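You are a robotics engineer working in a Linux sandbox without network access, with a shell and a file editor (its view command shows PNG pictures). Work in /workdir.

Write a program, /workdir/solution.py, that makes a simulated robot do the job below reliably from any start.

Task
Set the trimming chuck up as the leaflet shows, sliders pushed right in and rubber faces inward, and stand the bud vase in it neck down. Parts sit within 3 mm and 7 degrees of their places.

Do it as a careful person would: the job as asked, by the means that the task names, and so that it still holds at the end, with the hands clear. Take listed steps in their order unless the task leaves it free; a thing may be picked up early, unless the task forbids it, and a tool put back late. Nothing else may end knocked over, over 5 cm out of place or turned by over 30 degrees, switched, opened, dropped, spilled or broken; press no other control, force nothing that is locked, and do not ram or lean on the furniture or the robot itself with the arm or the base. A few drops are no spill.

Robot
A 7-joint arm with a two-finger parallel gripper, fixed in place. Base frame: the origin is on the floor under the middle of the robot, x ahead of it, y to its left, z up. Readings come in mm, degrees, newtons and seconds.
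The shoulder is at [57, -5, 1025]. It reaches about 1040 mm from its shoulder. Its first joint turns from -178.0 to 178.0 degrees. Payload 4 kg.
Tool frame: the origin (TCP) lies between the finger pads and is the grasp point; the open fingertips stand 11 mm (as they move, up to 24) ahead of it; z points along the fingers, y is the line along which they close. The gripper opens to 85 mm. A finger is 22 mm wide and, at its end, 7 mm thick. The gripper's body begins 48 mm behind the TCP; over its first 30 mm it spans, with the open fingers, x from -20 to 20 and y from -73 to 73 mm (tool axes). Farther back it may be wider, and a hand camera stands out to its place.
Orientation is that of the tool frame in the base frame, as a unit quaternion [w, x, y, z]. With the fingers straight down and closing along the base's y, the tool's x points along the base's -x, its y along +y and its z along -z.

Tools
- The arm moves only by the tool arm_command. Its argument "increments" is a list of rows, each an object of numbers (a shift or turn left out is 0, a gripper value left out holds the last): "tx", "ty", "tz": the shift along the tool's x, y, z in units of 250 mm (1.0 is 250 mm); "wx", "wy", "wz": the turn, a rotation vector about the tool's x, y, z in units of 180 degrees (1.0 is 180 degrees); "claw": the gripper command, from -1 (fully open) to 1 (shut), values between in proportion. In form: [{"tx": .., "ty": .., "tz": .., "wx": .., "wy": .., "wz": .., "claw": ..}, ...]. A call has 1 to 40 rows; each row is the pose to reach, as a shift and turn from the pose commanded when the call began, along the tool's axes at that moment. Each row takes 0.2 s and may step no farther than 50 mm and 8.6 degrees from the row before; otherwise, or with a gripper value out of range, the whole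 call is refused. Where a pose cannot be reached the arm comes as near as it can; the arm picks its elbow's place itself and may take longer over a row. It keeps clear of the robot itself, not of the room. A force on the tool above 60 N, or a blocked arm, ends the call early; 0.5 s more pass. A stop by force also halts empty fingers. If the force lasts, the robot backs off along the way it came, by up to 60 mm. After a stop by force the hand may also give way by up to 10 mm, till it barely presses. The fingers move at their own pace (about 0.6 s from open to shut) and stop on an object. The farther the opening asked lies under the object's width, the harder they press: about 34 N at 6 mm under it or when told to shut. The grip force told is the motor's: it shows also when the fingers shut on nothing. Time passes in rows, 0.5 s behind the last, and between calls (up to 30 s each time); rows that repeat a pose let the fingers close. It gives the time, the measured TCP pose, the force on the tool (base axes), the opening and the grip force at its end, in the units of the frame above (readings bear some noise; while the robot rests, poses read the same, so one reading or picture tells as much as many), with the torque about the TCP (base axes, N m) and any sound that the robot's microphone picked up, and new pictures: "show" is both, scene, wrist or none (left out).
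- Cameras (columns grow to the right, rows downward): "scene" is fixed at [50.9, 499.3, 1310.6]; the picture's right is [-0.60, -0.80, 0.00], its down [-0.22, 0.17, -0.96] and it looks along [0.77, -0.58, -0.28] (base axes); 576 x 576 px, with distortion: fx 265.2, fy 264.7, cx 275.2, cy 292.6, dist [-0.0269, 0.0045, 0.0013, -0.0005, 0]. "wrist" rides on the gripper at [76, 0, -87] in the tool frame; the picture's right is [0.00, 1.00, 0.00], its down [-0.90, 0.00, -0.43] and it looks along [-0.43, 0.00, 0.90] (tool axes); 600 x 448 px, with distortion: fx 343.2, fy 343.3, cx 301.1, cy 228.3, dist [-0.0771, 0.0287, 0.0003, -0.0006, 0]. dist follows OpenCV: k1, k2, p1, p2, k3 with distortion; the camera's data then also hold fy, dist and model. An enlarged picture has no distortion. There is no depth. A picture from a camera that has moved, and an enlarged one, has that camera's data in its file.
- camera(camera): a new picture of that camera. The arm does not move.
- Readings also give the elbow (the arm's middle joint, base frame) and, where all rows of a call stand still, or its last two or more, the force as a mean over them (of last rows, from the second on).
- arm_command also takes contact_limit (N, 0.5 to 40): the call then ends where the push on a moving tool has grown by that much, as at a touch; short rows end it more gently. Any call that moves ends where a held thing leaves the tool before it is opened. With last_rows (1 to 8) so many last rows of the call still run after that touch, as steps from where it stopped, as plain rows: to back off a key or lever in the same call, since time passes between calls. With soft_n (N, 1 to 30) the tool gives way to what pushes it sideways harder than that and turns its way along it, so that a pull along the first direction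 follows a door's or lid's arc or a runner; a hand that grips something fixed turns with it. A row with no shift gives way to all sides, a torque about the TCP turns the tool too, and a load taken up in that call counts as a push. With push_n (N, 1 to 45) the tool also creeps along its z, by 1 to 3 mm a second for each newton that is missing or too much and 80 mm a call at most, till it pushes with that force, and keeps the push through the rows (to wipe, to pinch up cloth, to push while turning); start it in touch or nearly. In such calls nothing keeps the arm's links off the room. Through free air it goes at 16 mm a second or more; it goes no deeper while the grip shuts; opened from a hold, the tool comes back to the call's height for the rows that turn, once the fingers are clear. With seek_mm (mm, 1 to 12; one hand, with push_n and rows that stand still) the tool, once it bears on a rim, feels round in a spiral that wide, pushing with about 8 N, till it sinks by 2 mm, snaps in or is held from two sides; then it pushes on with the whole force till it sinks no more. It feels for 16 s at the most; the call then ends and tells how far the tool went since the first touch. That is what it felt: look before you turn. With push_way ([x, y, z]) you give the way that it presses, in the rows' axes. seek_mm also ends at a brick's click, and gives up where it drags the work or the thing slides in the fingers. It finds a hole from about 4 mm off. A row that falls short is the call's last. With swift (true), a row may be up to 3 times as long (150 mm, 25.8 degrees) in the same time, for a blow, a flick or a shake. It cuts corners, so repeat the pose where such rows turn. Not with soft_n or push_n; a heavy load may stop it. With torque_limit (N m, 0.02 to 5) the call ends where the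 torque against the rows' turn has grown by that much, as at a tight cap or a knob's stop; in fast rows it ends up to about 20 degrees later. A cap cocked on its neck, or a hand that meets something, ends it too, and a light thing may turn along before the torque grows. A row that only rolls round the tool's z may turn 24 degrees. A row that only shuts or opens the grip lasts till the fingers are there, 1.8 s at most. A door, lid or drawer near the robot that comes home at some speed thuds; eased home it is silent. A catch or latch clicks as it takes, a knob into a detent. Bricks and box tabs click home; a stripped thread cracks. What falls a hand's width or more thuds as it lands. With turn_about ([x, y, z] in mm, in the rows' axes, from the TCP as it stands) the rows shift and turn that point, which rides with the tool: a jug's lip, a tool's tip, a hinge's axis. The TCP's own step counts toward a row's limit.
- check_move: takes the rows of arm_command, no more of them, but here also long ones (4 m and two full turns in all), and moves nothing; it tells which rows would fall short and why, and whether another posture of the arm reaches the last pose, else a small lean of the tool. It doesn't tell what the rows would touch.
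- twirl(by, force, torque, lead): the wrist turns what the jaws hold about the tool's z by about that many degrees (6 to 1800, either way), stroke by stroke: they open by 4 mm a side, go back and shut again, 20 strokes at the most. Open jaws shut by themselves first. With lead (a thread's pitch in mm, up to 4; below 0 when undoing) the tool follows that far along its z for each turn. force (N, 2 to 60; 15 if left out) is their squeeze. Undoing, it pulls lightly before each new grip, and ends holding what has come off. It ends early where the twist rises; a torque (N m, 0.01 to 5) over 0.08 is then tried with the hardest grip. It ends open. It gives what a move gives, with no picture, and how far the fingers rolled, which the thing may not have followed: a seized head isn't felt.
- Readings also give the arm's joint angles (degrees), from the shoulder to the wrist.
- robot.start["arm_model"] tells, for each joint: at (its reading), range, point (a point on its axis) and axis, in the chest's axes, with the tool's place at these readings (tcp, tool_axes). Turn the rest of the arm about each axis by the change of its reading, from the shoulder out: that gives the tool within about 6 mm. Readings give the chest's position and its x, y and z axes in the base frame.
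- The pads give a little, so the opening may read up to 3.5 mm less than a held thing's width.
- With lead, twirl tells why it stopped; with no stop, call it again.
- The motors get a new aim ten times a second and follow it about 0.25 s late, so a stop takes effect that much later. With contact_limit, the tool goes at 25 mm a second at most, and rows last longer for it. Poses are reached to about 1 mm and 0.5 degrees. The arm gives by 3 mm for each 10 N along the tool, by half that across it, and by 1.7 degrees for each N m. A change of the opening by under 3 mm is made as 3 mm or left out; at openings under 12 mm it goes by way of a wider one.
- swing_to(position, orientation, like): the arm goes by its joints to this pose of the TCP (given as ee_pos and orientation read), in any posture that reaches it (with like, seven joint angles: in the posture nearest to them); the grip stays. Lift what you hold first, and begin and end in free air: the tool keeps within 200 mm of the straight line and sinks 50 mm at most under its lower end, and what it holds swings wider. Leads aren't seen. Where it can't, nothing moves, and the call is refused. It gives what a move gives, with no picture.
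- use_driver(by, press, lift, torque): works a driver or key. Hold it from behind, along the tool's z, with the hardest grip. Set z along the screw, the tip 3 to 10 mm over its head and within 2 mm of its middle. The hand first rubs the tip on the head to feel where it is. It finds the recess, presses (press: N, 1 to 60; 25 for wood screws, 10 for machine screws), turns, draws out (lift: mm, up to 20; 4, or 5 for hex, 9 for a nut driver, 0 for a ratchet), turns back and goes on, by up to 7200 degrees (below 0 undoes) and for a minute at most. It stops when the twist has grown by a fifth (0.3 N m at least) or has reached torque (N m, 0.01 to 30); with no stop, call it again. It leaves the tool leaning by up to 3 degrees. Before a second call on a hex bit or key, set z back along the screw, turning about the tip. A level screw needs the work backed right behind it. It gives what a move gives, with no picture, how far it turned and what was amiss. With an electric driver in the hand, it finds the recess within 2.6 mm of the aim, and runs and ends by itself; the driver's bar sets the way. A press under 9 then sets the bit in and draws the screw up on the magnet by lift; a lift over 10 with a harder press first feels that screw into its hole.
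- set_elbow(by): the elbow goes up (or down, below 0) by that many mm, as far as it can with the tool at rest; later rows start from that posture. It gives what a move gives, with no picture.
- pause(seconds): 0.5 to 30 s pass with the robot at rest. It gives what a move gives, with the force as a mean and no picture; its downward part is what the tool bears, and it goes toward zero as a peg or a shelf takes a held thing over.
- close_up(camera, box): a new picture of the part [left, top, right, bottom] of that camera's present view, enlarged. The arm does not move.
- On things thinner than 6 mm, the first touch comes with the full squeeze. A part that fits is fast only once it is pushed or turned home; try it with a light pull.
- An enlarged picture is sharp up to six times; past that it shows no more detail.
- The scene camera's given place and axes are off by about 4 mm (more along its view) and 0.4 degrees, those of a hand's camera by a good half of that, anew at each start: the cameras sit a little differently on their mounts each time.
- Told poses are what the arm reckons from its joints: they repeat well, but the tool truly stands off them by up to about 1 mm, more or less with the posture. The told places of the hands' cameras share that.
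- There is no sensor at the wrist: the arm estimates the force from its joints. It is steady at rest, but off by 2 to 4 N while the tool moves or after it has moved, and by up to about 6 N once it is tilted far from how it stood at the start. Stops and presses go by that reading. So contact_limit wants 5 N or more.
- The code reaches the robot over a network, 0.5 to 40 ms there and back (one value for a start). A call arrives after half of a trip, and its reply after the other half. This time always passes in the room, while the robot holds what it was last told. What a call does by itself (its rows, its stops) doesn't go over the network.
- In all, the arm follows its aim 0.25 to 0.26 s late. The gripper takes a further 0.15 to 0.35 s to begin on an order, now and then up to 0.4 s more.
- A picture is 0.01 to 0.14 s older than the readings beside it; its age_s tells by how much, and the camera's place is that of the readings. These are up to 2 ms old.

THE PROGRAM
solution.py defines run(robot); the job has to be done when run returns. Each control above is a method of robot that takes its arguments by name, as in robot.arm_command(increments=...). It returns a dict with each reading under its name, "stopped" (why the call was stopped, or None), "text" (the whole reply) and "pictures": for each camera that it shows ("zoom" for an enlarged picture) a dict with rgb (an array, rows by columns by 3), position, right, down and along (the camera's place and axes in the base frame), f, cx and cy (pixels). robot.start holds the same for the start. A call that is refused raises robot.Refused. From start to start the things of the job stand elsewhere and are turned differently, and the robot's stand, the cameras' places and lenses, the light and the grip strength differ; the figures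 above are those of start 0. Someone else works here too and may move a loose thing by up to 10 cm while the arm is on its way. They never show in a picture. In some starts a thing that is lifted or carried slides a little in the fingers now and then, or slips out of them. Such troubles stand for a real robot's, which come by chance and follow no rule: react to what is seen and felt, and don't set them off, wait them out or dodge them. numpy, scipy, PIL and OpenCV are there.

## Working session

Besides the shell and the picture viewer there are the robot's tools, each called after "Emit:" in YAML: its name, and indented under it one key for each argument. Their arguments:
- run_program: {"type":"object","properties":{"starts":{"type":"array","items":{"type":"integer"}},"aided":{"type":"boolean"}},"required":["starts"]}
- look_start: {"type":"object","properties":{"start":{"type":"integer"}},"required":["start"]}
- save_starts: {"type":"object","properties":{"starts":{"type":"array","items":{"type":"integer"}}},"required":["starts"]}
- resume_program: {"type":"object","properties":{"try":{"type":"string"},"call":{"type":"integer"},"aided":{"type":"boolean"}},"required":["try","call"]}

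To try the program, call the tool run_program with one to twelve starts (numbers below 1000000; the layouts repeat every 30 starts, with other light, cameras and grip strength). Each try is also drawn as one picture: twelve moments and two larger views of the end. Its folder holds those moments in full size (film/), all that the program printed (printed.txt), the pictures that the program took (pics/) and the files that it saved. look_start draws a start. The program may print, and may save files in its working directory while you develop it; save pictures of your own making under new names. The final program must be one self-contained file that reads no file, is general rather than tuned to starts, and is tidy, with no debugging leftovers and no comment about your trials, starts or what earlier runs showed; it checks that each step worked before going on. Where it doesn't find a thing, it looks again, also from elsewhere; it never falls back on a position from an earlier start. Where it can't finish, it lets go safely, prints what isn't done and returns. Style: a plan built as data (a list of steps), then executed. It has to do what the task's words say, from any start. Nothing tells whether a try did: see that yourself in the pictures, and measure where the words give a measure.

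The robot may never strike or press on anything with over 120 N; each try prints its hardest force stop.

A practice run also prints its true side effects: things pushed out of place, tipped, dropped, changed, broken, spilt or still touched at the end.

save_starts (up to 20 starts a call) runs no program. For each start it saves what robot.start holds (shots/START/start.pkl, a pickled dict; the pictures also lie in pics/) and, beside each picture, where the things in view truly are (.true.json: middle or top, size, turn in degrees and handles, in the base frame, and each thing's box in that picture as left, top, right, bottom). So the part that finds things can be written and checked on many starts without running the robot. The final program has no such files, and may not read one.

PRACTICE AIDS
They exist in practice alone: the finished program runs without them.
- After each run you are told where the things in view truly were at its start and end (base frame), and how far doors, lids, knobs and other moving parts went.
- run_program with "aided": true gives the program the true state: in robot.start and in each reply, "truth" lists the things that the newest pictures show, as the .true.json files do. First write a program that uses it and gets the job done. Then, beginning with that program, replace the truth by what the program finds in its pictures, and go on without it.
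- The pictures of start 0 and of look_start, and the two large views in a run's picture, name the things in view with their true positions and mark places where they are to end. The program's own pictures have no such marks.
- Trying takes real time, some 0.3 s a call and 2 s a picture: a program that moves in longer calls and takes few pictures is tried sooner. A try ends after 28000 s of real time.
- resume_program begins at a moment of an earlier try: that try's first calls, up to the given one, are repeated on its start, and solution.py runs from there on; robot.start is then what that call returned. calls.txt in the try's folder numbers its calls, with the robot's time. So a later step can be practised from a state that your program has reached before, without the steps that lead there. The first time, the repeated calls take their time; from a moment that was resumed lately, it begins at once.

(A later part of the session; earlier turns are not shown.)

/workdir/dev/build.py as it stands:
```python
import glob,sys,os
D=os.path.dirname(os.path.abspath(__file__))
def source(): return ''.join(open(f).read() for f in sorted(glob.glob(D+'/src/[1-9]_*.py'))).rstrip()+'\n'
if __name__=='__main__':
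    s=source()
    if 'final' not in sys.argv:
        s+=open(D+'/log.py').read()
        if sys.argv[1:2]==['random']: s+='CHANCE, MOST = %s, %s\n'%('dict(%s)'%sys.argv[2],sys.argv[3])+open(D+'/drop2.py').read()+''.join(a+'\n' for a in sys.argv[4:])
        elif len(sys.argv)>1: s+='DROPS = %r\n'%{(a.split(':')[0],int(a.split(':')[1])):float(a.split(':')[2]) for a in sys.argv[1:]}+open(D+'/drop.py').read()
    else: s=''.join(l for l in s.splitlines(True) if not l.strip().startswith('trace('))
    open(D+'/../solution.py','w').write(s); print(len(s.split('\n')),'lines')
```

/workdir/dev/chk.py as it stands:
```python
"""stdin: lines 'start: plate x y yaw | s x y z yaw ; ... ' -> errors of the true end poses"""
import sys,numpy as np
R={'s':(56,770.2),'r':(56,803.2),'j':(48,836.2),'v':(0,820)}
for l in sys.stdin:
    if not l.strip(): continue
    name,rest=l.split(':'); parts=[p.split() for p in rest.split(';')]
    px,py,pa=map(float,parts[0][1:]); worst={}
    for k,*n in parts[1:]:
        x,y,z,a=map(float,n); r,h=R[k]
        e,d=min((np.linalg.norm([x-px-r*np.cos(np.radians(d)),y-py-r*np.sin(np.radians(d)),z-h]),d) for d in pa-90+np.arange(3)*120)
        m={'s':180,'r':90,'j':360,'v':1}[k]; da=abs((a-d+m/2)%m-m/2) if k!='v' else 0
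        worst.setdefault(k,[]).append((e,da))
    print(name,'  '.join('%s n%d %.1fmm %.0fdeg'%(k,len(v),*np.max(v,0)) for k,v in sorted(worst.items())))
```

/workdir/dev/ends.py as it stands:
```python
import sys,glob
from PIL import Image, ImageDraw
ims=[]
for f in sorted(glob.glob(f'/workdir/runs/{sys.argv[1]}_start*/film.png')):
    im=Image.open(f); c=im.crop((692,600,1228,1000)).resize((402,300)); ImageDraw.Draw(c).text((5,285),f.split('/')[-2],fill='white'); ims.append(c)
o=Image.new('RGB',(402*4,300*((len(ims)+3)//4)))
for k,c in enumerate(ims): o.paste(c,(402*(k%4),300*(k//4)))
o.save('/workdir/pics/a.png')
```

View /workdir/pics/a.png

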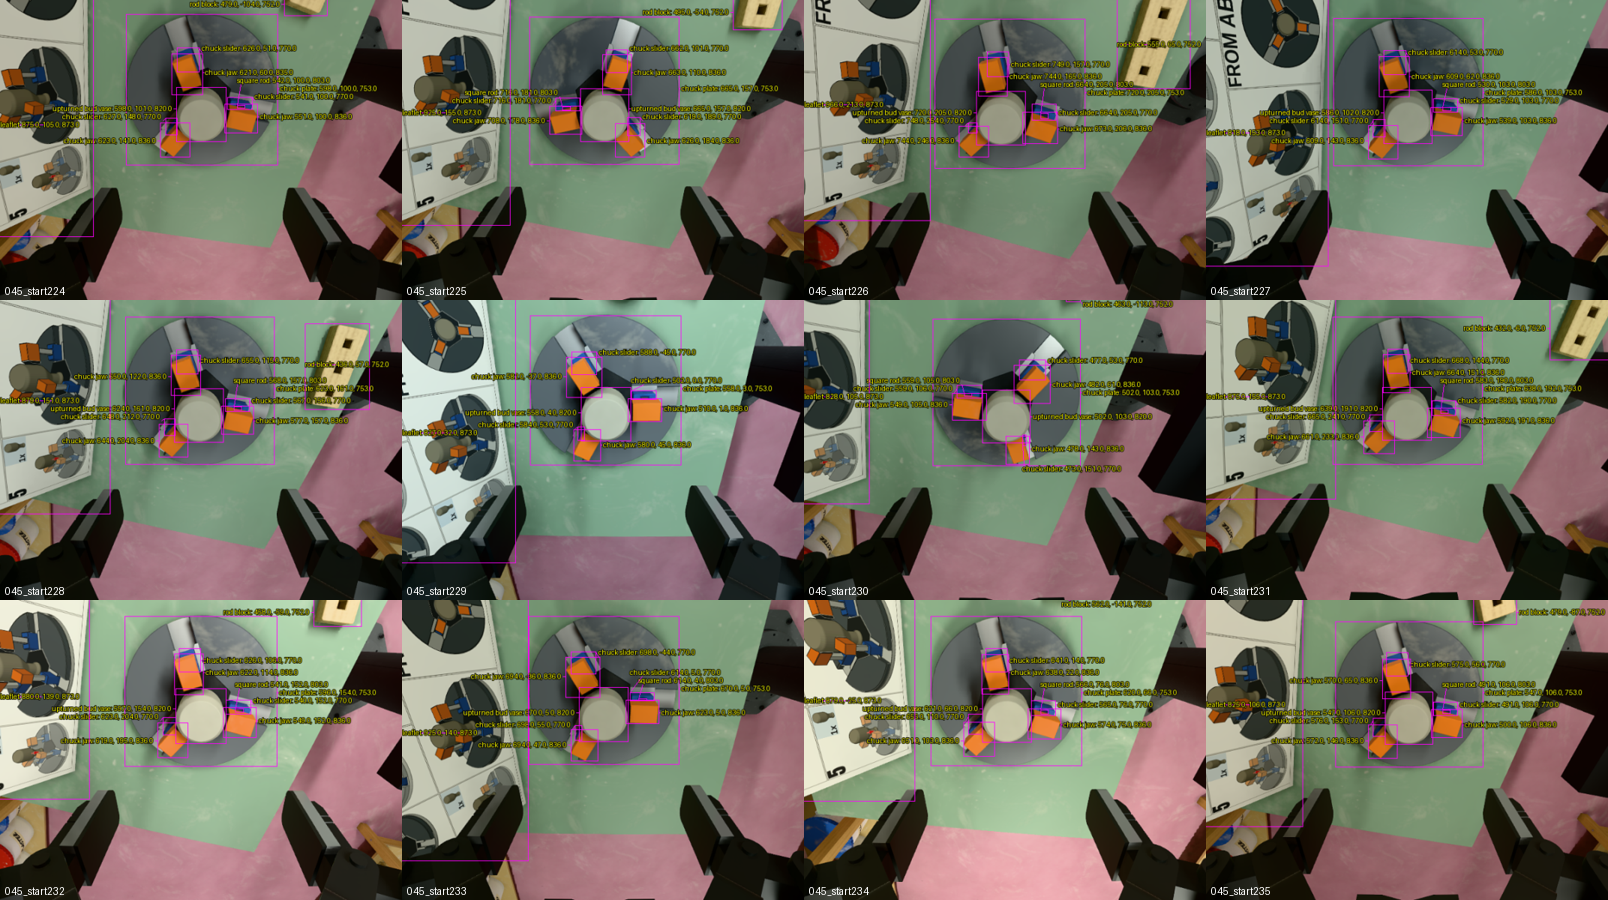

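Emit:
run_program:
  starts: [236,237,238,239,240,241,1002,2013,3024,4035,5046,6057]
  aided: false

```text
start 236: the program ran to its end; ended at 379 s after 270 calls; force stops 0; side effects: none; picture: runs/046_start236/film.png
truly, at the start (base frame, mm): chuck plate middle [664.0, 154.0, 753.0], turned -92.0 degrees; chuck slider middle [488.0, 423.0, 758.0], turned 1.0 degrees; square rod middle [572.0, -22.0, 781.0], turned -93.0 degrees; chuck jaw middle [483.0, 80.0, 754.0], turned 124.0 degrees; chuck slider middle [722.0, 378.0, 758.0], turned 76.0 degrees; square rod middle [570.0, -57.0, 781.0], turned -93.0 degrees; chuck jaw middle [600.0, 344.0, 754.0], turned 67.0 degrees; chuck slider middle [671.0, 320.0, 758.0], turned 48.0 degrees; square rod middle [569.0, -93.0, 781.0], turned -93.0 degrees; chuck jaw middle [609.0, 406.0, 754.0], turned 94.0 degrees; upturned bud vase middle [779.0, -48.0, 793.0], turned 33.0 degrees; rod block middle [570.0, -57.0, 752.0], turned -93.0 degrees; bisque collar middle [695.0, -40.0, 755.0], turned -90.0 degrees
truly, at the end (base frame, mm): chuck plate middle [663.0, 154.0, 753.0], turned -92.0 degrees; chuck slider middle [693.0, 202.0, 770.0], turned 58.0 degrees; chuck jaw middle [617.0, 156.0, 836.0], turned 178.0 degrees; chuck slider middle [691.0, 105.0, 770.0], turned -62.0 degrees; square rod middle [608.0, 156.0, 803.0], turned -2.0 degrees; chuck jaw middle [689.0, 194.0, 836.0], turned 58.0 degrees; chuck slider middle [607.0, 156.0, 770.0], turned -2.0 degrees; square rod middle [694.0, 202.0, 803.0], turned -32.0 degrees; chuck jaw middle [686.0, 113.0, 836.0], turned -62.0 degrees; upturned bud vase middle [664.0, 155.0, 820.0], turned 107.0 degrees; leaflet middle [937.0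, 138.0, 873.0], turned -90.0 degrees; bisque collar middle [695.0, -40.0, 755.0], turned -90.0 degrees; rod block middle [571.0, -57.0, 752.0], turned -92.0 degrees
Trouble: the slider does not lie as it was seen.
Done: the chuck is set up and the vase stands in it.

start 237: the program ran to its end; ended at 406 s after 294 calls; force stops 0; side effects: none; picture: runs/046_start237/film.png
truly, at the start (base frame, mm): chuck plate middle [732.0, 107.0, 753.0], turned -91.0 degrees; chuck slider middle [554.0, 171.0, 758.0], turned -50.0 degrees; square rod middle [532.0, -4.0, 781.0], turned -84.0 degrees; chuck jaw middle [561.0, 284.0, 754.0], turned -179.0 degrees; chuck slider middle [634.0, 264.0, 758.0], turned -71.0 degrees; square rod middle [535.0, -40.0, 781.0], turned -84.0 degrees; chuck jaw middle [627.0, 366.0, 754.0], turned 128.0 degrees; chuck slider middle [698.0, 312.0, 758.0], turned 11.0 degrees; square rod middle [539.0, -76.0, 781.0], turned -84.0 degrees; chuck jaw middle [760.0, 353.0, 754.0], turned -29.0 degrees; upturned bud vase middle [755.0, -88.0, 793.0], turned 24.0 degrees; red thumb nut middle [660.0, -365.0, 876.0], turned -90.0 degrees; brush bridge middle [660.0, -450.0, 853.0], turned -90.0 degrees; new screen middle [660.0, -450.0, 827.0], turned -90.0 degrees; red thumb nut middle [660.0, -535.0, 876.0], turned -90.0 degrees; strainer stand middle [660.0, -450.0, 811.0], turned -90.0 degrees
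truly, at the end (base frame, mm): chuck plate middle [732.0, 107.0, 753.0], turned -91.0 degrees; chuck slider middle [760.0, 58.0, 770.0], turned -61.0 degrees; chuck jaw middle [757.0, 147.0, 836.0], turned 59.0 degrees; chuck slider middle [676.0, 108.0, 770.0], turned 179.0 degrees; square rod middle [676.0, 108.0, 803.0], turned -1.0 degrees; chuck jaw middle [686.0, 108.0, 836.0], turned 179.0 degrees; chuck slider middle [761.0, 155.0, 770.0], turned 59.0 degrees; chuck jaw middle [755.0, 67.0, 836.0], turned -61.0 degrees; upturned bud vase middle [732.0, 108.0, 820.0], turned 17.0 degrees; leaflet middle [975.0, 31.0, 873.0], turned -87.0 degrees; bisque collar middle [705.0, -115.0, 755.0], turned -65.0 degrees; rod block middle [535.0, -40.0, 752.0], turned -84.0 degrees
Trouble: the fingers missed the slider.
Trouble: stopped in row 6: the held thing left the tool; the commanded pose is now the measured one.
Done: the chuck is set up and the vase stands in it.

start 238: the program ran to its end; ended at 388 s after 274 calls; force stops 0; side effects: none; picture: runs/046_start238/film.png
truly, at the start (base frame, mm): chuck plate middle [670.0, 155.0, 753.0], turned -90.0 degrees; chuck slider middle [577.0, 384.0, 758.0], turned -154.0 degrees; square rod middle [519.0, -16.0, 781.0], turned -56.0 degrees; chuck jaw middle [856.0, 410.0, 754.0], turned -132.0 degrees; chuck slider middle [514.0, 265.0, 758.0], turned -143.0 degrees; square rod middle [539.0, -46.0, 781.0], turned -56.0 degrees; chuck jaw middle [667.0, 329.0, 754.0], turned 57.0 degrees; chuck slider middle [645.0, 402.0, 758.0], turned 149.0 degrees; square rod middle [559.0, -76.0, 781.0], turned -56.0 degrees; chuck jaw middle [600.0, 309.0, 754.0], turned 29.0 degrees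; upturned bud vase middle [778.0, -39.0, 793.0], turned 27.0 degrees; rod block middle [539.0, -46.0, 752.0], turned -56.0 degrees; red thumb nut middle [610.0, -315.0, 876.0], turned -90.0 degrees; bisque collar middle [695.0, -40.0, 755.0], turned -90.0 degrees; brush bridge middle [610.0, -400.0, 853.0], turned -90.0 degrees
truly, at the end (base frame, mm): chuck plate middle [670.0, 155.0, 753.0], turned -90.0 degrees; chuck slider middle [614.0, 156.0, 770.0], turned -180.0 degrees; chuck jaw middle [693.0, 115.0, 835.0], turned -60.0 degrees; chuck slider middle [699.0, 204.0, 770.0], turned -120.0 degrees; square rod middle [614.0, 155.0, 803.0], turned 0.0 degrees; chuck jaw middle [623.0, 156.0, 836.0], turned -180.0 degrees; chuck slider middle [699.0, 105.0, 770.0], turned 120.0 degrees; square rod middle [699.0, 203.0, 803.0], turned -30.0 degrees; chuck jaw middle [694.0, 195.0, 836.0], turned 60.0 degrees; upturned bud vase middle [669.0, 156.0, 820.0], turned -14.0 degrees; leaflet middle [933.0, 140.0, 873.0], turned -89.0 degrees; bisque collar middle [695.0, -40.0, 755.0], turned -90.0 degrees; rod block middle [538.0, -47.0, 752.0], turned -56.0 degrees
Trouble: the jaw does not lie as it was seen.
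Done: the chuck is set up and the vase stands in it.

start 239: the program ran to its end; ended at 325 s after 244 calls; force stops 0; side effects: none; picture: runs/046_start239/film.png
truly, at the start (base frame, mm): chuck plate middle [513.0, 239.0, 753.0], turned -42.0 degrees; chuck slider middle [313.0, 354.0, 758.0], turned -135.0 degrees; square rod middle [532.0, 8.0, 781.0], turned -28.0 degrees; chuck jaw middle [237.0, 322.0, 754.0], turned -75.0 degrees; chuck slider middle [443.0, 464.0, 758.0], turned 17.0 degrees; square rod middle [564.0, -9.0, 781.0], turned -28.0 degrees; chuck jaw middle [374.0, 493.0, 754.0], turned 19.0 degrees; chuck slider middle [376.0, 377.0, 758.0], turned -143.0 degrees; square rod middle [596.0, -26.0, 781.0], turned -28.0 degrees; chuck jaw middle [545.0, 523.0, 754.0], turned 178.0 degrees; upturned bud vase middle [711.0, 149.0, 793.0], turned -90.0 degrees; rod block middle [564.0, -9.0, 752.0], turned -28.0 degrees; bisque collar middle [668.0, 118.0, 755.0], turned -19.0 degrees
truly, at the end (base frame, mm): chuck plate middle [513.0, 239.0, 753.0], turned -42.0 degrees; chuck slider middle [496.0, 293.0, 770.0], turned -73.0 degrees; square rod middle [476.0, 198.0, 803.0], turned -42.0 degrees; chuck jaw middle [499.0, 284.0, 836.0], turned 107.0 degrees; chuck slider middle [475.0, 197.0, 770.0], turned 48.0 degrees; square rod middle [496.0, 293.0, 803.0], turned 17.0 degrees; chuck jaw middle [558.0, 230.0, 836.0], turned -13.0 degrees; chuck slider middle [568.0, 227.0, 770.0], turned 167.0 degrees; square rod middle [567.0, 228.0, 803.0], turned -13.0 degrees; chuck jaw middle [482.0, 204.0, 836.0], turned -132.0 degrees; upturned bud vase middle [512.0, 239.0, 820.0], turned -148.0 degrees;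 bisque collar middle [668.0, 118.0, 755.0], turned -19.0 degrees; leaflet middle [769.0, 384.0, 873.0], turned -50.0 degrees; rod block middle [564.0, -10.0, 752.0], turned -28.0 degrees
Done: the chuck is set up and the vase stands in it.

start 240: the program ran to its end; ended at 339 s after 259 calls; force stops 0; side effects: none; picture: runs/046_start240/film.png
truly, at the start (base frame, mm): chuck plate middle [720.0, 105.0, 753.0], turned -90.0 degrees; chuck slider middle [648.0, 336.0, 758.0], turned 144.0 degrees; square rod middle [578.0, -98.0, 781.0], turned -80.0 degrees; chuck jaw middle [571.0, 280.0, 754.0], turned 166.0 degrees; chuck slider middle [627.0, 279.0, 758.0], turned -1.0 degrees; square rod middle [585.0, -133.0, 781.0], turned -80.0 degrees; chuck jaw middle [727.0, 342.0, 754.0], turned 91.0 degrees; chuck slider middle [800.0, 269.0, 758.0], turned 52.0 degrees; square rod middle [591.0, -169.0, 781.0], turned -80.0 degrees; chuck jaw middle [556.0, 94.0, 754.0], turned -78.0 degrees; upturned bud vase middle [731.0, -119.0, 793.0], turned -54.0 degrees
truly, at the end (base frame, mm): chuck plate middle [720.0, 105.0, 753.0], turned -90.0 degrees; chuck slider middle [748.0, 154.0, 770.0], turned -120.0 degrees; square rod middle [749.0, 154.0, 803.0], turned -30.0 degrees; chuck jaw middle [673.0, 106.0, 836.0], turned 180.0 degrees; chuck slider middle [664.0, 105.0, 770.0], turned 0.0 degrees; square rod middle [664.0, 106.0, 803.0], turned 0.0 degrees; chuck jaw middle [744.0, 65.0, 836.0], turned -60.0 degrees; chuck slider middle [748.0, 57.0, 770.0], turned -60.0 degrees; chuck jaw middle [744.0, 147.0, 836.0], turned 60.0 degrees; upturned bud vase middle [720.0, 105.0, 820.0], turned -118.0 degrees; bisque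 collar middle [696.0, -73.0, 755.0], turned -85.0 degrees; leaflet middle [971.0, 56.0, 873.0], turned -87.0 degrees; rod block middle [584.0, -134.0, 752.0], turned -79.0 degrees
Done: the chuck is set up and the vase stands in it.

start 241: the program ran to its end; ended at 426 s after 306 calls; force stops 0; side effects: none; picture: runs/046_start241/film.png
truly, at the start (base frame, mm): chuck plate middle [534.0, 78.0, 753.0], turned -87.0 degrees; chuck slider middle [489.0, 317.0, 758.0], turned -157.0 degrees; square rod middle [493.0, -149.0, 781.0], turned -118.0 degrees; chuck jaw middle [421.0, 285.0, 754.0], turned -131.0 degrees; chuck slider middle [620.0, 257.0, 758.0], turned -144.0 degrees; square rod middle [476.0, -181.0, 781.0], turned -118.0 degrees; chuck jaw middle [547.0, 267.0, 754.0], turned 105.0 degrees; chuck slider middle [680.0, 236.0, 758.0], turned 175.0 degrees; square rod middle [459.0, -212.0, 781.0], turned -118.0 degrees; chuck jaw middle [720.0, 322.0, 754.0], turned -56.0 degrees; upturned bud vase middle [675.0, -153.0, 793.0], turned 56.0 degrees; rod block middle [476.0, -181.0, 752.0], turned -118.0 degrees; bisque collar middle [595.0, -140.0, 755.0], turned -90.0 degrees; leaflet middle [825.0, 55.0, 873.0], turned -90.0 degrees; red thumb nut middle [510.0, -415.0, 876.0], turned -90.0 degrees
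truly, at the end (base frame, mm): chuck plate middle [534.0, 78.0, 753.0], turned -87.0 degrees; chuck slider middle [478.0, 76.0, 770.0], turned -177.0 degrees; chuck jaw middle [486.0, 77.0, 836.0], turned -177.0 degrees; chuck slider middle [559.0, 129.0, 770.0], turned -117.0 degrees; square rod middle [478.0, 76.0, 803.0], turned -87.0 degrees; chuck jaw middle [555.0, 120.0, 836.0], turned 63.0 degrees; chuck slider middle [565.0, 32.0, 770.0], turned -57.0 degrees; square rod middle [559.0, 128.0, 803.0], turned -117.0 degrees; chuck jaw middle [561.0, 39.0, 836.0], turned -57.0 degrees; upturned bud vase middle [534.0, 78.0, 820.0], turned 59.0 degrees; leaflet middle [825.0, 55.0, 873.0], turned -90.0 degrees; bisque collar middle [595.0, -140.0, 755.0], turned -90.0 degrees; rod block middle [476.0, -181.0, 752.0], turned -119.0 degrees
Trouble: not all parts are seen in their places.
Done: the chuck is set up and the vase stands in it.

start 1002: the program ran to its end; ended at 418 s after 290 calls; force stops 0; side effects: none; picture: runs/046_start1002/film.png
truly, at the start (base frame, mm): chuck plate middle [638.0, 55.0, 753.0], turned -93.0 degrees; chuck slider middle [586.0, 222.0, 758.0], turned -73.0 degrees; square rod middle [619.0, -136.0, 781.0], turned -95.0 degrees; chuck jaw middle [533.0, 315.0, 754.0], turned 142.0 degrees; chuck slider middle [660.0, 262.0, 758.0], turned 30.0 degrees; square rod middle [616.0, -172.0, 781.0], turned -95.0 degrees; chuck jaw middle [762.0, 285.0, 754.0], turned -41.0 degrees; chuck slider middle [728.0, 227.0, 758.0], turned 45.0 degrees; square rod middle [613.0, -208.0, 781.0], turned -95.0 degrees; chuck jaw middle [475.0, 192.0, 754.0], turned 127.0 degrees; upturned bud vase middle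 [760.0, -199.0, 793.0], turned 48.0 degrees
truly, at the end (base frame, mm): chuck plate middle [638.0, 55.0, 753.0], turned -93.0 degrees; chuck slider middle [582.0, 58.0, 770.0], turned 177.0 degrees; square rod middle [664.0, 6.0, 803.0], turned -63.0 degrees; chuck jaw middle [591.0, 58.0, 836.0], turned 177.0 degrees; chuck slider middle [669.0, 102.0, 770.0], turned 57.0 degrees; chuck jaw middle [660.0, 13.0, 836.0], turned -63.0 degrees; chuck slider middle [664.0, 5.0, 770.0], turned -63.0 degrees; square rod middle [582.0, 58.0, 803.0], turned -93.0 degrees; chuck jaw middle [664.0, 93.0, 836.0], turned 57.0 degrees; upturned bud vase middle [638.0, 54.0, 820.0], turned -168.0 degrees; bisque collar middle [695.0, -140.0, 755.0], turned -90.0 degrees; leaflet middle [924.0, 5.0, 873.0], turned -86.0 degrees; rod block middle [616.0, -172.0, 752.0], turned -94.0 degrees
Trouble: the fingers missed the vase.
Done: the chuck is set up and the vase stands in it.

start 2013: the program ran to its end; ended at 307 s after 241 calls; force stops 0; side effects: none; picture: runs/046_start2013/film.png
truly, at the start (base frame, mm): chuck plate middle [620.0, 155.0, 753.0], turned -90.0 degrees; chuck slider middle [572.0, 392.0, 758.0], turned -143.0 degrees; square rod middle [487.0, -37.0, 781.0], turned -103.0 degrees; chuck jaw middle [429.0, 232.0, 754.0], turned 18.0 degrees; chuck slider middle [548.0, 319.0, 758.0], turned 55.0 degrees; square rod middle [479.0, -72.0, 781.0], turned -103.0 degrees; chuck jaw middle [479.0, 360.0, 754.0], turned -127.0 degrees; chuck slider middle [638.0, 326.0, 758.0], turned 32.0 degrees; square rod middle [471.0, -107.0, 781.0], turned -103.0 degrees; chuck jaw middle [719.0, 350.0, 754.0], turned 35.0 degrees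; upturned bud vase middle [769.0, -79.0, 793.0], turned -8.0 degrees
truly, at the end (base frame, mm): chuck plate middle [620.0, 155.0, 753.0], turned -90.0 degrees; chuck slider middle [648.0, 107.0, 770.0], turned 120.0 degrees; chuck jaw middle [643.0, 196.0, 836.0], turned 60.0 degrees; chuck slider middle [563.0, 156.0, 770.0], turned 0.0 degrees; square rod middle [564.0, 156.0, 803.0], turned -90.0 degrees; chuck jaw middle [573.0, 156.0, 836.0], turned -180.0 degrees; chuck slider middle [648.0, 204.0, 770.0], turned 60.0 degrees; chuck jaw middle [643.0, 115.0, 836.0], turned -60.0 degrees; upturned bud vase middle [620.0, 156.0, 820.0], turned -15.0 degrees; leaflet middle [860.0, 216.0, 873.0], turned -91.0 degrees; bisque collar middle [645.0, -40.0, 755.0], turned -90.0 degrees; rod block middle [478.0, -72.0, 752.0], turned -103.0 degrees
Done: the chuck is set up and the vase stands in it.

start 3024: the program ran to its end; ended at 306 s after 230 calls; force stops 0; side effects: none; picture: runs/046_start3024/film.png
truly, at the start (base frame, mm): chuck plate middle [620.0, 66.0, 753.0], turned -99.0 degrees; chuck slider middle [445.0, 290.0, 758.0], turned -114.0 degrees; square rod middle [559.0, -105.0, 781.0], turned -85.0 degrees; chuck jaw middle [521.0, 240.0, 754.0], turned 108.0 degrees; chuck slider middle [581.0, 277.0, 758.0], turned 8.0 degrees; square rod middle [562.0, -141.0, 781.0], turned -85.0 degrees; chuck jaw middle [440.0, 105.0, 754.0], turned 13.0 degrees; chuck slider middle [694.0, 272.0, 758.0], turned 55.0 degrees; square rod middle [565.0, -177.0, 781.0], turned -85.0 degrees; chuck jaw middle [770.0, 235.0, 754.0], turned 136.0 degrees; upturned bud vase middle [714.0, -148.0, 793.0], turned 103.0 degrees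; red thumb nut middle [560.0, -415.0, 876.0], turned -90.0 degrees; brush bridge middle [560.0, -500.0, 853.0], turned -90.0 degrees; new screen middle [560.0, -500.0, 827.0], turned -90.0 degrees; rod block middle [562.0, -141.0, 752.0], turned -85.0 degrees; torn screen middle [650.0, -320.0, 760.0], turned -90.0 degrees
truly, at the end (base frame, mm): chuck plate middle [620.0, 66.0, 753.0], turned -99.0 degrees; chuck slider middle [641.0, 14.0, 770.0], turned 111.0 degrees; chuck jaw middle [650.0, 101.0, 836.0], turned 51.0 degrees; chuck slider middle [656.0, 109.0, 770.0], turned 51.0 degrees; square rod middle [565.0, 76.0, 803.0], turned -99.0 degrees; chuck jaw middle [573.0, 74.0, 836.0], turned 171.0 degrees; chuck slider middle [565.0, 75.0, 770.0], turned -9.0 degrees; square rod middle [656.0, 109.0, 803.0], turned -129.0 degrees; chuck jaw middle [638.0, 22.0, 836.0], turned -69.0 degrees; upturned bud vase middle [620.0, 65.0, 820.0], turned 106.0 degrees; leaflet middle [879.0, -25.0, 873.0], turned -89.0 degrees; bisque collar middle [645.0, -140.0, 755.0], turned -90.0 degrees; rod block middle [562.0, -141.0, 752.0], turned -86.0 degrees
Done: the chuck is set up and the vase stands in it.

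start 4035: the program ran to its end; ended at 507 s after 332 calls; force stops 0; side effects: none; picture: runs/046_start4035/film.png
truly, at the start (base frame, mm): chuck plate middle [665.0, 157.0, 753.0], turned -4.0 degrees; chuck slider middle [606.0, 415.0, 758.0], turned -163.0 degrees; square rod middle [488.0, -19.0, 781.0], turned -78.0 degrees; chuck jaw middle [460.0, 193.0, 754.0], turned 160.0 degrees; chuck slider middle [593.0, 344.0, 758.0], turned -10.0 degrees; square rod middle [496.0, -54.0, 781.0], turned -78.0 degrees; chuck jaw middle [765.0, 317.0, 754.0], turned 92.0 degrees; chuck slider middle [711.0, 406.0, 758.0], turned 25.0 degrees; square rod middle [503.0, -89.0, 781.0], turned -78.0 degrees; chuck jaw middle [537.0, 369.0, 754.0], turned 168.0 degrees; upturned bud vase middle [660.0, -44.0, 799.0], turned -93.0 degrees
truly, at the end (base frame, mm): chuck plate middle [665.0, 157.0, 753.0], turned -4.0 degrees; chuck slider middle [716.0, 181.0, 770.0], turned -154.0 degrees; square rod middle [663.0, 101.0, 803.0], turned -4.0 degrees; chuck jaw middle [626.0, 183.0, 836.0], turned 146.0 degrees; chuck slider middle [619.0, 188.0, 770.0], turned -34.0 degrees; chuck jaw middle [663.0, 110.0, 836.0], turned -94.0 degrees; chuck slider middle [662.0, 101.0, 770.0], turned -94.0 degrees; square rod middle [716.0, 181.0, 803.0], turned -64.0 degrees; chuck jaw middle [709.0, 177.0, 836.0], turned 26.0 degrees; upturned bud vase middle [666.0, 157.0, 820.0], turned 78.0 degrees; leaflet middle [925.0, 155.0, 873.0], turned -90.0 degrees; bisque collar middle [660.0, -44.0, 755.0], turned -93.0 degrees; rod block middle [496.0, -54.0, 752.0], turned -78.0 degrees
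Trouble: stopped in row 5: the held thing left the tool; the commanded pose is now the measured one.
Trouble: stopped in row 2: the held thing left the tool; the commanded pose is now the measured one.
Done: the chuck is set up and the vase stands in it.

start 5046: the program ran to its end; ended at 366 s after 290 calls; force stops 0; side effects: none; picture: runs/046_start5046/film.png
truly, at the start (base frame, mm): chuck plate middle [570.0, 55.0, 753.0], turned -90.0 degrees; chuck slider middle [363.0, 247.0, 758.0], turned -154.0 degrees; square rod middle [500.0, -119.0, 781.0], turned -113.0 degrees; chuck jaw middle [588.0, 284.0, 754.0], turned 11.0 degrees; chuck slider middle [390.0, 115.0, 758.0], turned -18.0 degrees; square rod middle [486.0, -152.0, 781.0], turned -113.0 degrees; chuck jaw middle [688.0, 258.0, 754.0], turned -4.0 degrees; chuck slider middle [557.0, 213.0, 758.0], turned 0.0 degrees; square rod middle [472.0, -185.0, 781.0], turned -113.0 degrees; chuck jaw middle [684.0, 336.0, 754.0], turned -68.0 degrees; upturned bud vase middle [709.0, -163.0, 793.0], turned -95.0 degrees; rod block middle [486.0, -152.0, 752.0], turned -113.0 degrees; bisque collar middle [595.0, -140.0, 755.0], turned -90.0 degrees; leaflet middle [832.0, 115.0, 873.0], turned -90.0 degrees
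truly, at the end (base frame, mm): chuck plate middle [570.0, 55.0, 753.0], turned -90.0 degrees; chuck slider middle [599.0, 103.0, 770.0], turned -120.0 degrees; square rod middle [598.0, 6.0, 803.0], turned -150.0 degrees; chuck jaw middle [595.0, 95.0, 836.0], turned 60.0 degrees; chuck slider middle [599.0, 6.0, 770.0], turned -60.0 degrees; square rod middle [515.0, 55.0, 803.0], turned -90.0 degrees; chuck jaw middle [594.0, 14.0, 836.0], turned -60.0 degrees; chuck slider middle [514.0, 55.0, 770.0], turned 0.0 degrees; chuck jaw middle [524.0, 55.0, 836.0], turned 180.0 degrees; upturned bud vase middle [570.0, 55.0, 820.0], turned -139.0 degrees; leaflet middle [832.0, 115.0, 873.0], turned -90.0 degrees; bisque collar middle [595.0, -140.0, 755.0], turned -90.0 degrees; rod block middle [486.0, -152.0, 752.0], turned -113.0 degrees
Trouble: the fingers missed the slider.
Done: the chuck is set up and the vase stands in it.

start 6057: the program ran to its end; ended at 327 s after 256 calls; force stops 0; side effects: none; picture: runs/046_start6057/film.png
truly, at the start (base frame, mm): chuck plate middle [732.0, 107.0, 753.0], turned -91.0 degrees; chuck slider middle [554.0, 171.0, 758.0], turned -50.0 degrees; square rod middle [532.0, -4.0, 781.0], turned -84.0 degrees; chuck jaw middle [561.0, 284.0, 754.0], turned -179.0 degrees; chuck slider middle [634.0, 264.0, 758.0], turned -71.0 degrees; square rod middle [535.0, -40.0, 781.0], turned -84.0 degrees; chuck jaw middle [627.0, 366.0, 754.0], turned 128.0 degrees; chuck slider middle [698.0, 312.0, 758.0], turned 11.0 degrees; square rod middle [539.0, -76.0, 781.0], turned -84.0 degrees; chuck jaw middle [760.0, 353.0, 754.0], turned -29.0 degrees; upturned bud vase middle [755.0, -88.0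, 793.0], turned 24.0 degrees; rod block middle [535.0, -40.0, 752.0], turned -84.0 degrees; bisque collar middle [705.0, -115.0, 755.0], turned -65.0 degrees
truly, at the end (base frame, mm): chuck plate middle [732.0, 107.0, 753.0], turned -91.0 degrees; chuck slider middle [761.0, 155.0, 770.0], turned 59.0 degrees; chuck jaw middle [686.0, 108.0, 836.0], turned 179.0 degrees; chuck slider middle [676.0, 108.0, 770.0], turned 179.0 degrees; chuck jaw middle [756.0, 147.0, 836.0], turned 59.0 degrees; chuck slider middle [760.0, 57.0, 770.0], turned -61.0 degrees; square rod middle [677.0, 108.0, 803.0], turned -1.0 degrees; chuck jaw middle [755.0, 66.0, 836.0], turned -61.0 degrees; upturned bud vase middle [733.0, 107.0, 820.0], turned -50.0 degrees; leaflet middle [975.0, 31.0, 873.0], turned -87.0 degrees; bisque collar middle [705.0, -115.0, 755.0], turned -65.0 degrees; rod block middle [533.0, -41.0, 752.0], turned -84.0 degrees
Done: the chuck is set up and the vase stands in it.
```

```bash
cd /workdir; python3 dev/chk.py <<'E'
236: p 663 154 -92; s 693 202 770 58; j 617 156 836 178; s 691 105 770 -62; r 608 156 803 -2; j 689 194 836 58; s 607 156 770 -2; r 694 202 803 -32; j 686 113 836 -62; v 664 155 820 0
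237: p 732 107 -91; s 760 58 770 -61; j 757 147 836 59; s 676 108 770 179; r 676 108 803 -1; j 686 108 836 179; s 761 155 770 59; j 755 67 836 -61; v 732 108 820 0
238: p 670 155 -90; s 614 156 770 -180; j 693 115 835 -60; s 699 204 770 -120; r 614 155 803 0; j 623 156 836 -180; s 699 105 770 120; r 699 203 803 -30; j 694 195 836 60; v 669 156 820 0
239: p 513 239 -42; s 496 293 770 -73; r 476 198 803 -42; j 499 284 836 107; s 475 197 770 48; r 496 293 803 17; j 558 230 836 -13; s 568 227 770 167; r 567 228 803 -13; j 482 204 836 -132; v 512 239 820 0
240: p 720 105 -90; s 748 154 770 -120; r 749 154 803 -30; j 673 106 836 180; s 664 105 770 0; r 664 106 803 0; j 744 65 836 -60; s 748 57 770 -60; j 744 147 836 60; v 720 105 820 0
241: p 534 78 -87; s 478 76 770 -177; j 486 77 836 -177; s 559 129 770 -117; r 478 76 803 -87; j 555 120 836 63; s 565 32 770 -57; r 559 128 803 -117; j 561 39 836 -57; v 534 78 820 0
1002: p 638 55 -93; s 582 58 770 177; r 664 6 803 -63; j 591 58 836 177; s 669 102 770 57; j 660 13 836 -63; s 664 5 770 -63; r 582 58 803 -93; j 664 93 836 57; v 638 54 820 0
2013: p 620 155 -90; s 648 107 770 120; j 643 196 836 60; s 563 156 770 0; r 564 156 803 -90; j 573 156 836 -180; s 648 204 770 60; j 643 115 836 -60; v 620 156 820 0
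3024: p 620 66 -99; s 641 14 770 111; j 650 101 836 51; s 656 109 770 51; r 565 76 803 -99; j 573 74 836 171; s 565 75 770 -9; r 656 109 803 -129; j 638 22 836 -69; v 620 65 820 0
4035: p 665 157 -4; s 716 181 770 -154; r 663 101 803 -4; j 626 183 836 146; s 619 188 770 -34; j 663 110 836 -94; s 662 101 770 -94; r 716 181 803 -64; j 709 177 836 26; v 666 157 820 0
5046: p 570 55 -90; s 599 103 770 -120; r 598 6 803 -150; j 595 95 836 60; s 599 6 770 -60; r 515 55 803 -90; j 594 14 836 -60; s 514 55 770 0; j 524 55 836 180; v 570 55 820 0
6057: p 732 107 -91; s 761 155 770 59; j 686 108 836 179; s 676 108 770 179; j 756 147 836 59; s 760 57 770 -61; r 677 108 803 -1; j 755 66 836 -61; v 733 107 820 0
E
python3 dev/ends.py 046; cmp solution.py dev/final_045.py && cmp solution.py runs/046_start241/solution.py && echo same
```

```text
236 j n3 2.0mm 0deg  r n2 1.4mm 0deg  s n3 1.8mm 0deg  v n1 1.4mm 0deg
237 j n3 2.0mm 0deg  r n1 0.2mm 0deg  s n3 0.9mm 0deg  v n1 1.0mm 0deg
238 j n3 2.2mm 0deg  r n2 1.1mm 0deg  s n3 1.8mm 0deg  v n1 1.4mm 0deg
239 j n3 2.2mm 1deg  r n3 1.0mm 1deg  s n3 0.8mm 1deg  v n1 1.0mm 0deg
240 j n3 1.6mm 0deg  r n2 1.1mm 0deg  s n3 0.5mm 0deg  v n1 0.0mm 0deg
241 j n3 1.5mm 0deg  r n2 1.0mm 0deg  s n3 1.2mm 0deg  v n1 0.0mm 0deg
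1002 j n3 2.3mm 0deg  r n2 1.1mm 0deg  s n3 0.6mm 0deg  v n1 1.0mm 0deg
2013 j n3 1.9mm 0deg  r n1 1.0mm 0deg  s n3 1.4mm 0deg  v n1 1.0mm 0deg
3024 j n3 2.3mm 0deg  r n2 1.3mm 0deg  s n3 1.0mm 0deg  v n1 1.0mm 0deg
4035 j n3 1.6mm 0deg  r n2 1.9mm 0deg  s n3 0.9mm 0deg  v n1 1.0mm 0deg
5046 j n3 2.0mm 0deg  r n2 1.0mm 0deg  s n3 1.1mm 0deg  v n1 0.0mm 0deg
6057 j n3 2.0mm 0deg  r n1 1.0mm 0deg  s n3 1.3mm 0deg  v n1 1.0mm 0deg
same
```

View /workdir/pics/a.png

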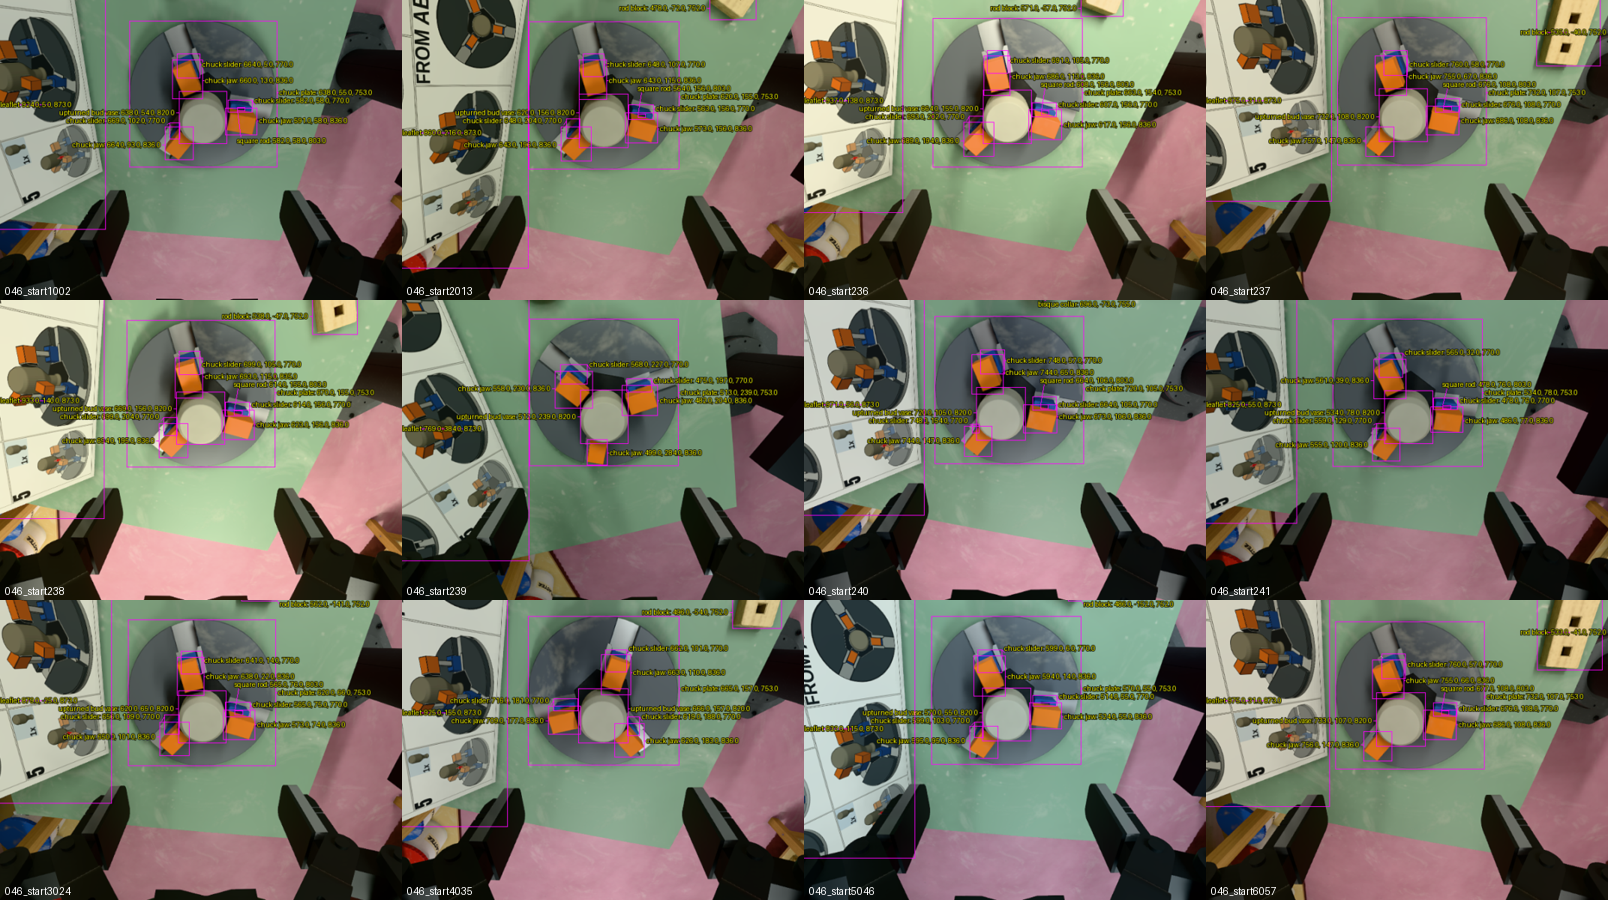

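```bash
cd /workdir; python3 dev/build.py; grep -n "truth" solution.py | head
```

```text
1903 lines
1857:            T = [o for o in _ROBOT.truth if o['name'] == name]
1873:        if r.get('truth') or not s.n: s.truth = r.get('truth') or []
```

Emit:
run_program:
  starts: [237,241,1002,5046]
  aided: true

```text
start 237: the program ran to its end; ended at 352 s after 263 calls; force stops 0; side effects: none; picture: runs/047_start237/film.png
truly, at the start (base frame, mm): chuck plate middle [732.0, 107.0, 753.0], turned -91.0 degrees; chuck slider middle [554.0, 171.0, 758.0], turned -50.0 degrees; square rod middle [532.0, -4.0, 781.0], turned -84.0 degrees; chuck jaw middle [561.0, 284.0, 754.0], turned -179.0 degrees; chuck slider middle [634.0, 264.0, 758.0], turned -71.0 degrees; square rod middle [535.0, -40.0, 781.0], turned -84.0 degrees; chuck jaw middle [627.0, 366.0, 754.0], turned 128.0 degrees; chuck slider middle [698.0, 312.0, 758.0], turned 11.0 degrees; square rod middle [539.0, -76.0, 781.0], turned -84.0 degrees; chuck jaw middle [760.0, 353.0, 754.0], turned -29.0 degrees; upturned bud vase middle [755.0, -88.0, 793.0], turned 24.0 degrees; red thumb nut middle [660.0, -365.0, 876.0], turned -90.0 degrees; brush bridge middle [660.0, -450.0, 853.0], turned -90.0 degrees; new screen middle [660.0, -450.0, 827.0], turned -90.0 degrees; red thumb nut middle [660.0, -535.0, 876.0], turned -90.0 degrees; strainer stand middle [660.0, -450.0, 811.0], turned -90.0 degrees
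truly, at the end (base frame, mm): chuck plate middle [732.0, 107.0, 753.0], turned -91.0 degrees; chuck slider middle [762.0, 155.0, 770.0], turned 59.0 degrees; chuck jaw middle [685.0, 108.0, 836.0], turned 179.0 degrees; chuck slider middle [676.0, 108.0, 770.0], turned 179.0 degrees; square rod middle [676.0, 108.0, 803.0], turned -1.0 degrees; chuck jaw middle [757.0, 147.0, 836.0], turned 59.0 degrees; chuck slider middle [760.0, 57.0, 770.0], turned -61.0 degrees; chuck jaw middle [755.0, 66.0, 836.0], turned -61.0 degrees; upturned bud vase middle [732.0, 107.0, 820.0], turned 18.0 degrees; leaflet middle [975.0, 31.0, 873.0], turned -87.0 degrees; bisque collar middle [705.0, -115.0, 755.0], turned -65.0 degrees; rod block middle [535.0, -40.0, 752.0], turned -84.0 degrees
Trouble: stopped in row 2: the held thing left the tool; the commanded pose is now the measured one.
Done: the chuck is set up and the vase stands in it.

start 241: the program ran to its end; ended at 537 s after 356 calls; force stops 0; side effects: none; picture: runs/047_start241/film.png
truly, at the start (base frame, mm): chuck plate middle [534.0, 78.0, 753.0], turned -87.0 degrees; chuck slider middle [489.0, 317.0, 758.0], turned -157.0 degrees; square rod middle [493.0, -149.0, 781.0], turned -118.0 degrees; chuck jaw middle [421.0, 285.0, 754.0], turned -131.0 degrees; chuck slider middle [620.0, 257.0, 758.0], turned -144.0 degrees; square rod middle [476.0, -181.0, 781.0], turned -118.0 degrees; chuck jaw middle [547.0, 267.0, 754.0], turned 105.0 degrees; chuck slider middle [680.0, 236.0, 758.0], turned 175.0 degrees; square rod middle [459.0, -212.0, 781.0], turned -118.0 degrees; chuck jaw middle [720.0, 322.0, 754.0], turned -56.0 degrees; upturned bud vase middle [675.0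, -153.0, 793.0], turned 56.0 degrees; rod block middle [476.0, -181.0, 752.0], turned -118.0 degrees; bisque collar middle [595.0, -140.0, 755.0], turned -90.0 degrees; leaflet middle [825.0, 55.0, 873.0], turned -90.0 degrees; red thumb nut middle [510.0, -415.0, 876.0], turned -90.0 degrees
truly, at the end (base frame, mm): chuck plate middle [534.0, 78.0, 753.0], turned -87.0 degrees; chuck slider middle [478.0, 76.0, 770.0], turned -177.0 degrees; chuck jaw middle [487.0, 77.0, 836.0], turned -177.0 degrees; chuck slider middle [560.0, 129.0, 770.0], turned 63.0 degrees; square rod middle [478.0, 76.0, 803.0], turned -87.0 degrees; chuck jaw middle [556.0, 120.0, 836.0], turned 63.0 degrees; chuck slider middle [565.0, 32.0, 770.0], turned -57.0 degrees; square rod middle [560.0, 128.0, 803.0], turned -117.0 degrees; chuck jaw middle [560.0, 40.0, 836.0], turned -57.0 degrees; upturned bud vase middle [534.0, 78.0, 820.0], turned 110.0 degrees; leaflet middle [825.0, 55.0, 873.0], turned -90.0 degrees; bisque collar middle [595.0, -140.0, 755.0], turned -90.0 degrees; rod block middle [477.0, -181.0, 752.0], turned -119.0 degrees
Trouble: the slider does not lie as it was seen.
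Trouble: stopped in row 1: the held thing left the tool; the commanded pose is now the measured one.
Trouble: stopped in row 8: the held thing left the tool; the commanded pose is now the measured one.
Done: the chuck is set up and the vase stands in it.

start 1002: the program ran to its end; ended at 291 s after 230 calls; force stops 0; side effects: none; picture: runs/047_start1002/film.png
truly, at the start (base frame, mm): chuck plate middle [638.0, 55.0, 753.0], turned -93.0 degrees; chuck slider middle [586.0, 222.0, 758.0], turned -73.0 degrees; square rod middle [619.0, -136.0, 781.0], turned -95.0 degrees; chuck jaw middle [533.0, 315.0, 754.0], turned 142.0 degrees; chuck slider middle [660.0, 262.0, 758.0], turned 30.0 degrees; square rod middle [616.0, -172.0, 781.0], turned -95.0 degrees; chuck jaw middle [762.0, 285.0, 754.0], turned -41.0 degrees; chuck slider middle [728.0, 227.0, 758.0], turned 45.0 degrees; square rod middle [613.0, -208.0, 781.0], turned -95.0 degrees; chuck jaw middle [475.0, 192.0, 754.0], turned 127.0 degrees; upturned bud vase middle [760.0, -199.0, 793.0], turned 48.0 degrees
truly, at the end (base frame, mm): chuck plate middle [638.0, 55.0, 753.0], turned -93.0 degrees; chuck slider middle [582.0, 59.0, 770.0], turned 177.0 degrees; square rod middle [663.0, 6.0, 803.0], turned -63.0 degrees; chuck jaw middle [590.0, 58.0, 836.0], turned 177.0 degrees; chuck slider middle [669.0, 102.0, 770.0], turned 57.0 degrees; chuck jaw middle [660.0, 14.0, 836.0], turned -63.0 degrees; chuck slider middle [663.0, 5.0, 770.0], turned -63.0 degrees; square rod middle [582.0, 58.0, 803.0], turned -93.0 degrees; chuck jaw middle [664.0, 94.0, 836.0], turned 57.0 degrees; upturned bud vase middle [637.0, 55.0, 820.0], turned 49.0 degrees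; bisque collar middle [695.0, -140.0, 755.0], turned -90.0 degrees; leaflet middle [924.0, 5.0, 873.0], turned -86.0 degrees; rod block middle [615.0, -172.0, 752.0], turned -95.0 degrees
Done: the chuck is set up and the vase stands in it.

start 5046: the program ran to its end; ended at 300 s after 243 calls; force stops 0; side effects: none; picture: runs/047_start5046/film.png
truly, at the start (base frame, mm): chuck plate middle [570.0, 55.0, 753.0], turned -90.0 degrees; chuck slider middle [363.0, 247.0, 758.0], turned -154.0 degrees; square rod middle [500.0, -119.0, 781.0], turned -113.0 degrees; chuck jaw middle [588.0, 284.0, 754.0], turned 11.0 degrees; chuck slider middle [390.0, 115.0, 758.0], turned -18.0 degrees; square rod middle [486.0, -152.0, 781.0], turned -113.0 degrees; chuck jaw middle [688.0, 258.0, 754.0], turned -4.0 degrees; chuck slider middle [557.0, 213.0, 758.0], turned 0.0 degrees; square rod middle [472.0, -185.0, 781.0], turned -113.0 degrees; chuck jaw middle [684.0, 336.0, 754.0], turned -68.0 degrees; upturned bud vase middle [709.0, -163.0, 793.0], turned -95.0 degrees; rod block middle [486.0, -152.0, 752.0], turned -113.0 degrees; bisque collar middle [595.0, -140.0, 755.0], turned -90.0 degrees; leaflet middle [832.0, 115.0, 873.0], turned -90.0 degrees
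truly, at the end (base frame, mm): chuck plate middle [570.0, 55.0, 753.0], turned -90.0 degrees; chuck slider middle [598.0, 104.0, 770.0], turned -120.0 degrees; square rod middle [514.0, 55.0, 803.0], turned -90.0 degrees; chuck jaw middle [594.0, 96.0, 836.0], turned 60.0 degrees; chuck slider middle [599.0, 6.0, 770.0], turned -60.0 degrees; chuck jaw middle [593.0, 14.0, 836.0], turned -60.0 degrees; chuck slider middle [514.0, 55.0, 770.0], turned 0.0 degrees; square rod middle [598.0, 6.0, 803.0], turned -60.0 degrees; chuck jaw middle [523.0, 55.0, 836.0], turned -180.0 degrees; upturned bud vase middle [570.0, 55.0, 820.0], turned -97.0 degrees; leaflet middle [832.0, 115.0, 873.0], turned -90.0 degrees; bisque collar middle [595.0, -140.0, 755.0], turned -90.0 degrees; rod block middle [485.0, -152.0, 752.0], turned -112.0 degrees
Done: the chuck is set up and the vase stands in it.
```

```bash
cd /workdir; python3 dev/build.py final; cmp solution.py dev/final_045.py && echo restored; ls runs/046_start1002/pics | wc -l; ls runs/046_start1002/pics | tail -60 | tr '\n' ' '; echo; sed -n '200,240p' runs/046_start1002/calls.txt | tr '\n' ';'; echo; sed -n '26,50p' runs/046_start5046/calls.txt | tr '\n' ';'
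```

```text
1831 lines
restored
190
225_zoom.json 225_zoom.png 226_zoom.json 226_zoom.png 232_zoom.json 232_zoom.png 236_zoom.json 236_zoom.png 244_wrist.json 244_wrist.png 247_wrist.json 247_wrist.png 250_wrist.json 250_wrist.png 254_wrist.json 254_wrist.png 257_wrist.json 257_wrist.png 260_wrist.json 260_wrist.png 262_zoom.json 262_zoom.png 265_zoom.json 265_zoom.png 267_zoom.json 267_zoom.png 269_zoom.json 269_zoom.png 272_zoom.json 272_zoom.png 274_zoom.json 274_zoom.png 276_zoom.json 276_zoom.png 280_zoom.json 280_zoom.png 292_zoom.json 292_zoom.png 296_zoom.json 296_zoom.png 299_zoom.json 299_zoom.png 300_zoom.json 300_zoom.png 306_zoom.json 306_zoom.png 309_zoom.json 309_zoom.png 317_zoom.json 317_zoom.png 318_zoom.json 318_zoom.png 321_zoom.json 321_zoom.png 324_zoom.json 324_zoom.png 326_zoom.json 326_zoom.png 328_zoom.json 328_zoom.png 
200 253.1 s arm_command;201 254.0 s arm_command;202 254.0 s close_up;203 255.9 s arm_command;204 257.7 s set_elbow;205 260.3 s arm_command;206 260.4 s close_up;207 262.1 s arm_command;208 264.4 s arm_command;209 265.9 s arm_command;210 266.8 s arm_command;211 268.3 s arm_command;212 272.6 s arm_command;213 272.6 s camera;214 275.0 s swing_to;215 276.2 s arm_command;216 276.2 s camera;217 278.4 s swing_to;218 280.5 s arm_command;219 280.5 s camera;220 283.3 s swing_to;221 285.0 s arm_command;222 285.0 s camera;223 287.7 s swing_to;224 289.4 s arm_command;225 289.4 s camera;226 292.7 s swing_to;227 293.8 s arm_command;228 293.8 s camera;229 298.1 s arm_command;230 298.1 s close_up;231 302.2 s arm_command;232 302.2 s close_up;233 305.4 s arm_command;234 305.4 s close_up;235 308.5 s arm_command;236 308.5 s close_up;237 324.9 s arm_command;238 324.9 s close_up;239 328.8 s arm_command;240 328.8 s close_up;
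26 46.4 s arm_command;27 46.4 s close_up;28 52.1 s arm_command;29 55.1 s arm_command;30 55.2 s close_up;31 56.1 s arm_command;32 58.4 s arm_command;33 59.5 s arm_command;34 59.5 s close_up;35 60.5 s arm_command;36 62.8 s arm_command;37 62.9 s close_up;38 62.9 s close_up;39 64.1 s arm_command;40 66.2 s arm_command;41 67.2 s arm_command;42 69.8 s arm_command;43 70.7 s arm_command;44 71.8 s arm_command;45 72.7 s arm_command;46 72.7 s close_up;47 73.8 s arm_command;48 76.1 s arm_command;49 76.1 s close_up;50 77.0 s arm_command;
```

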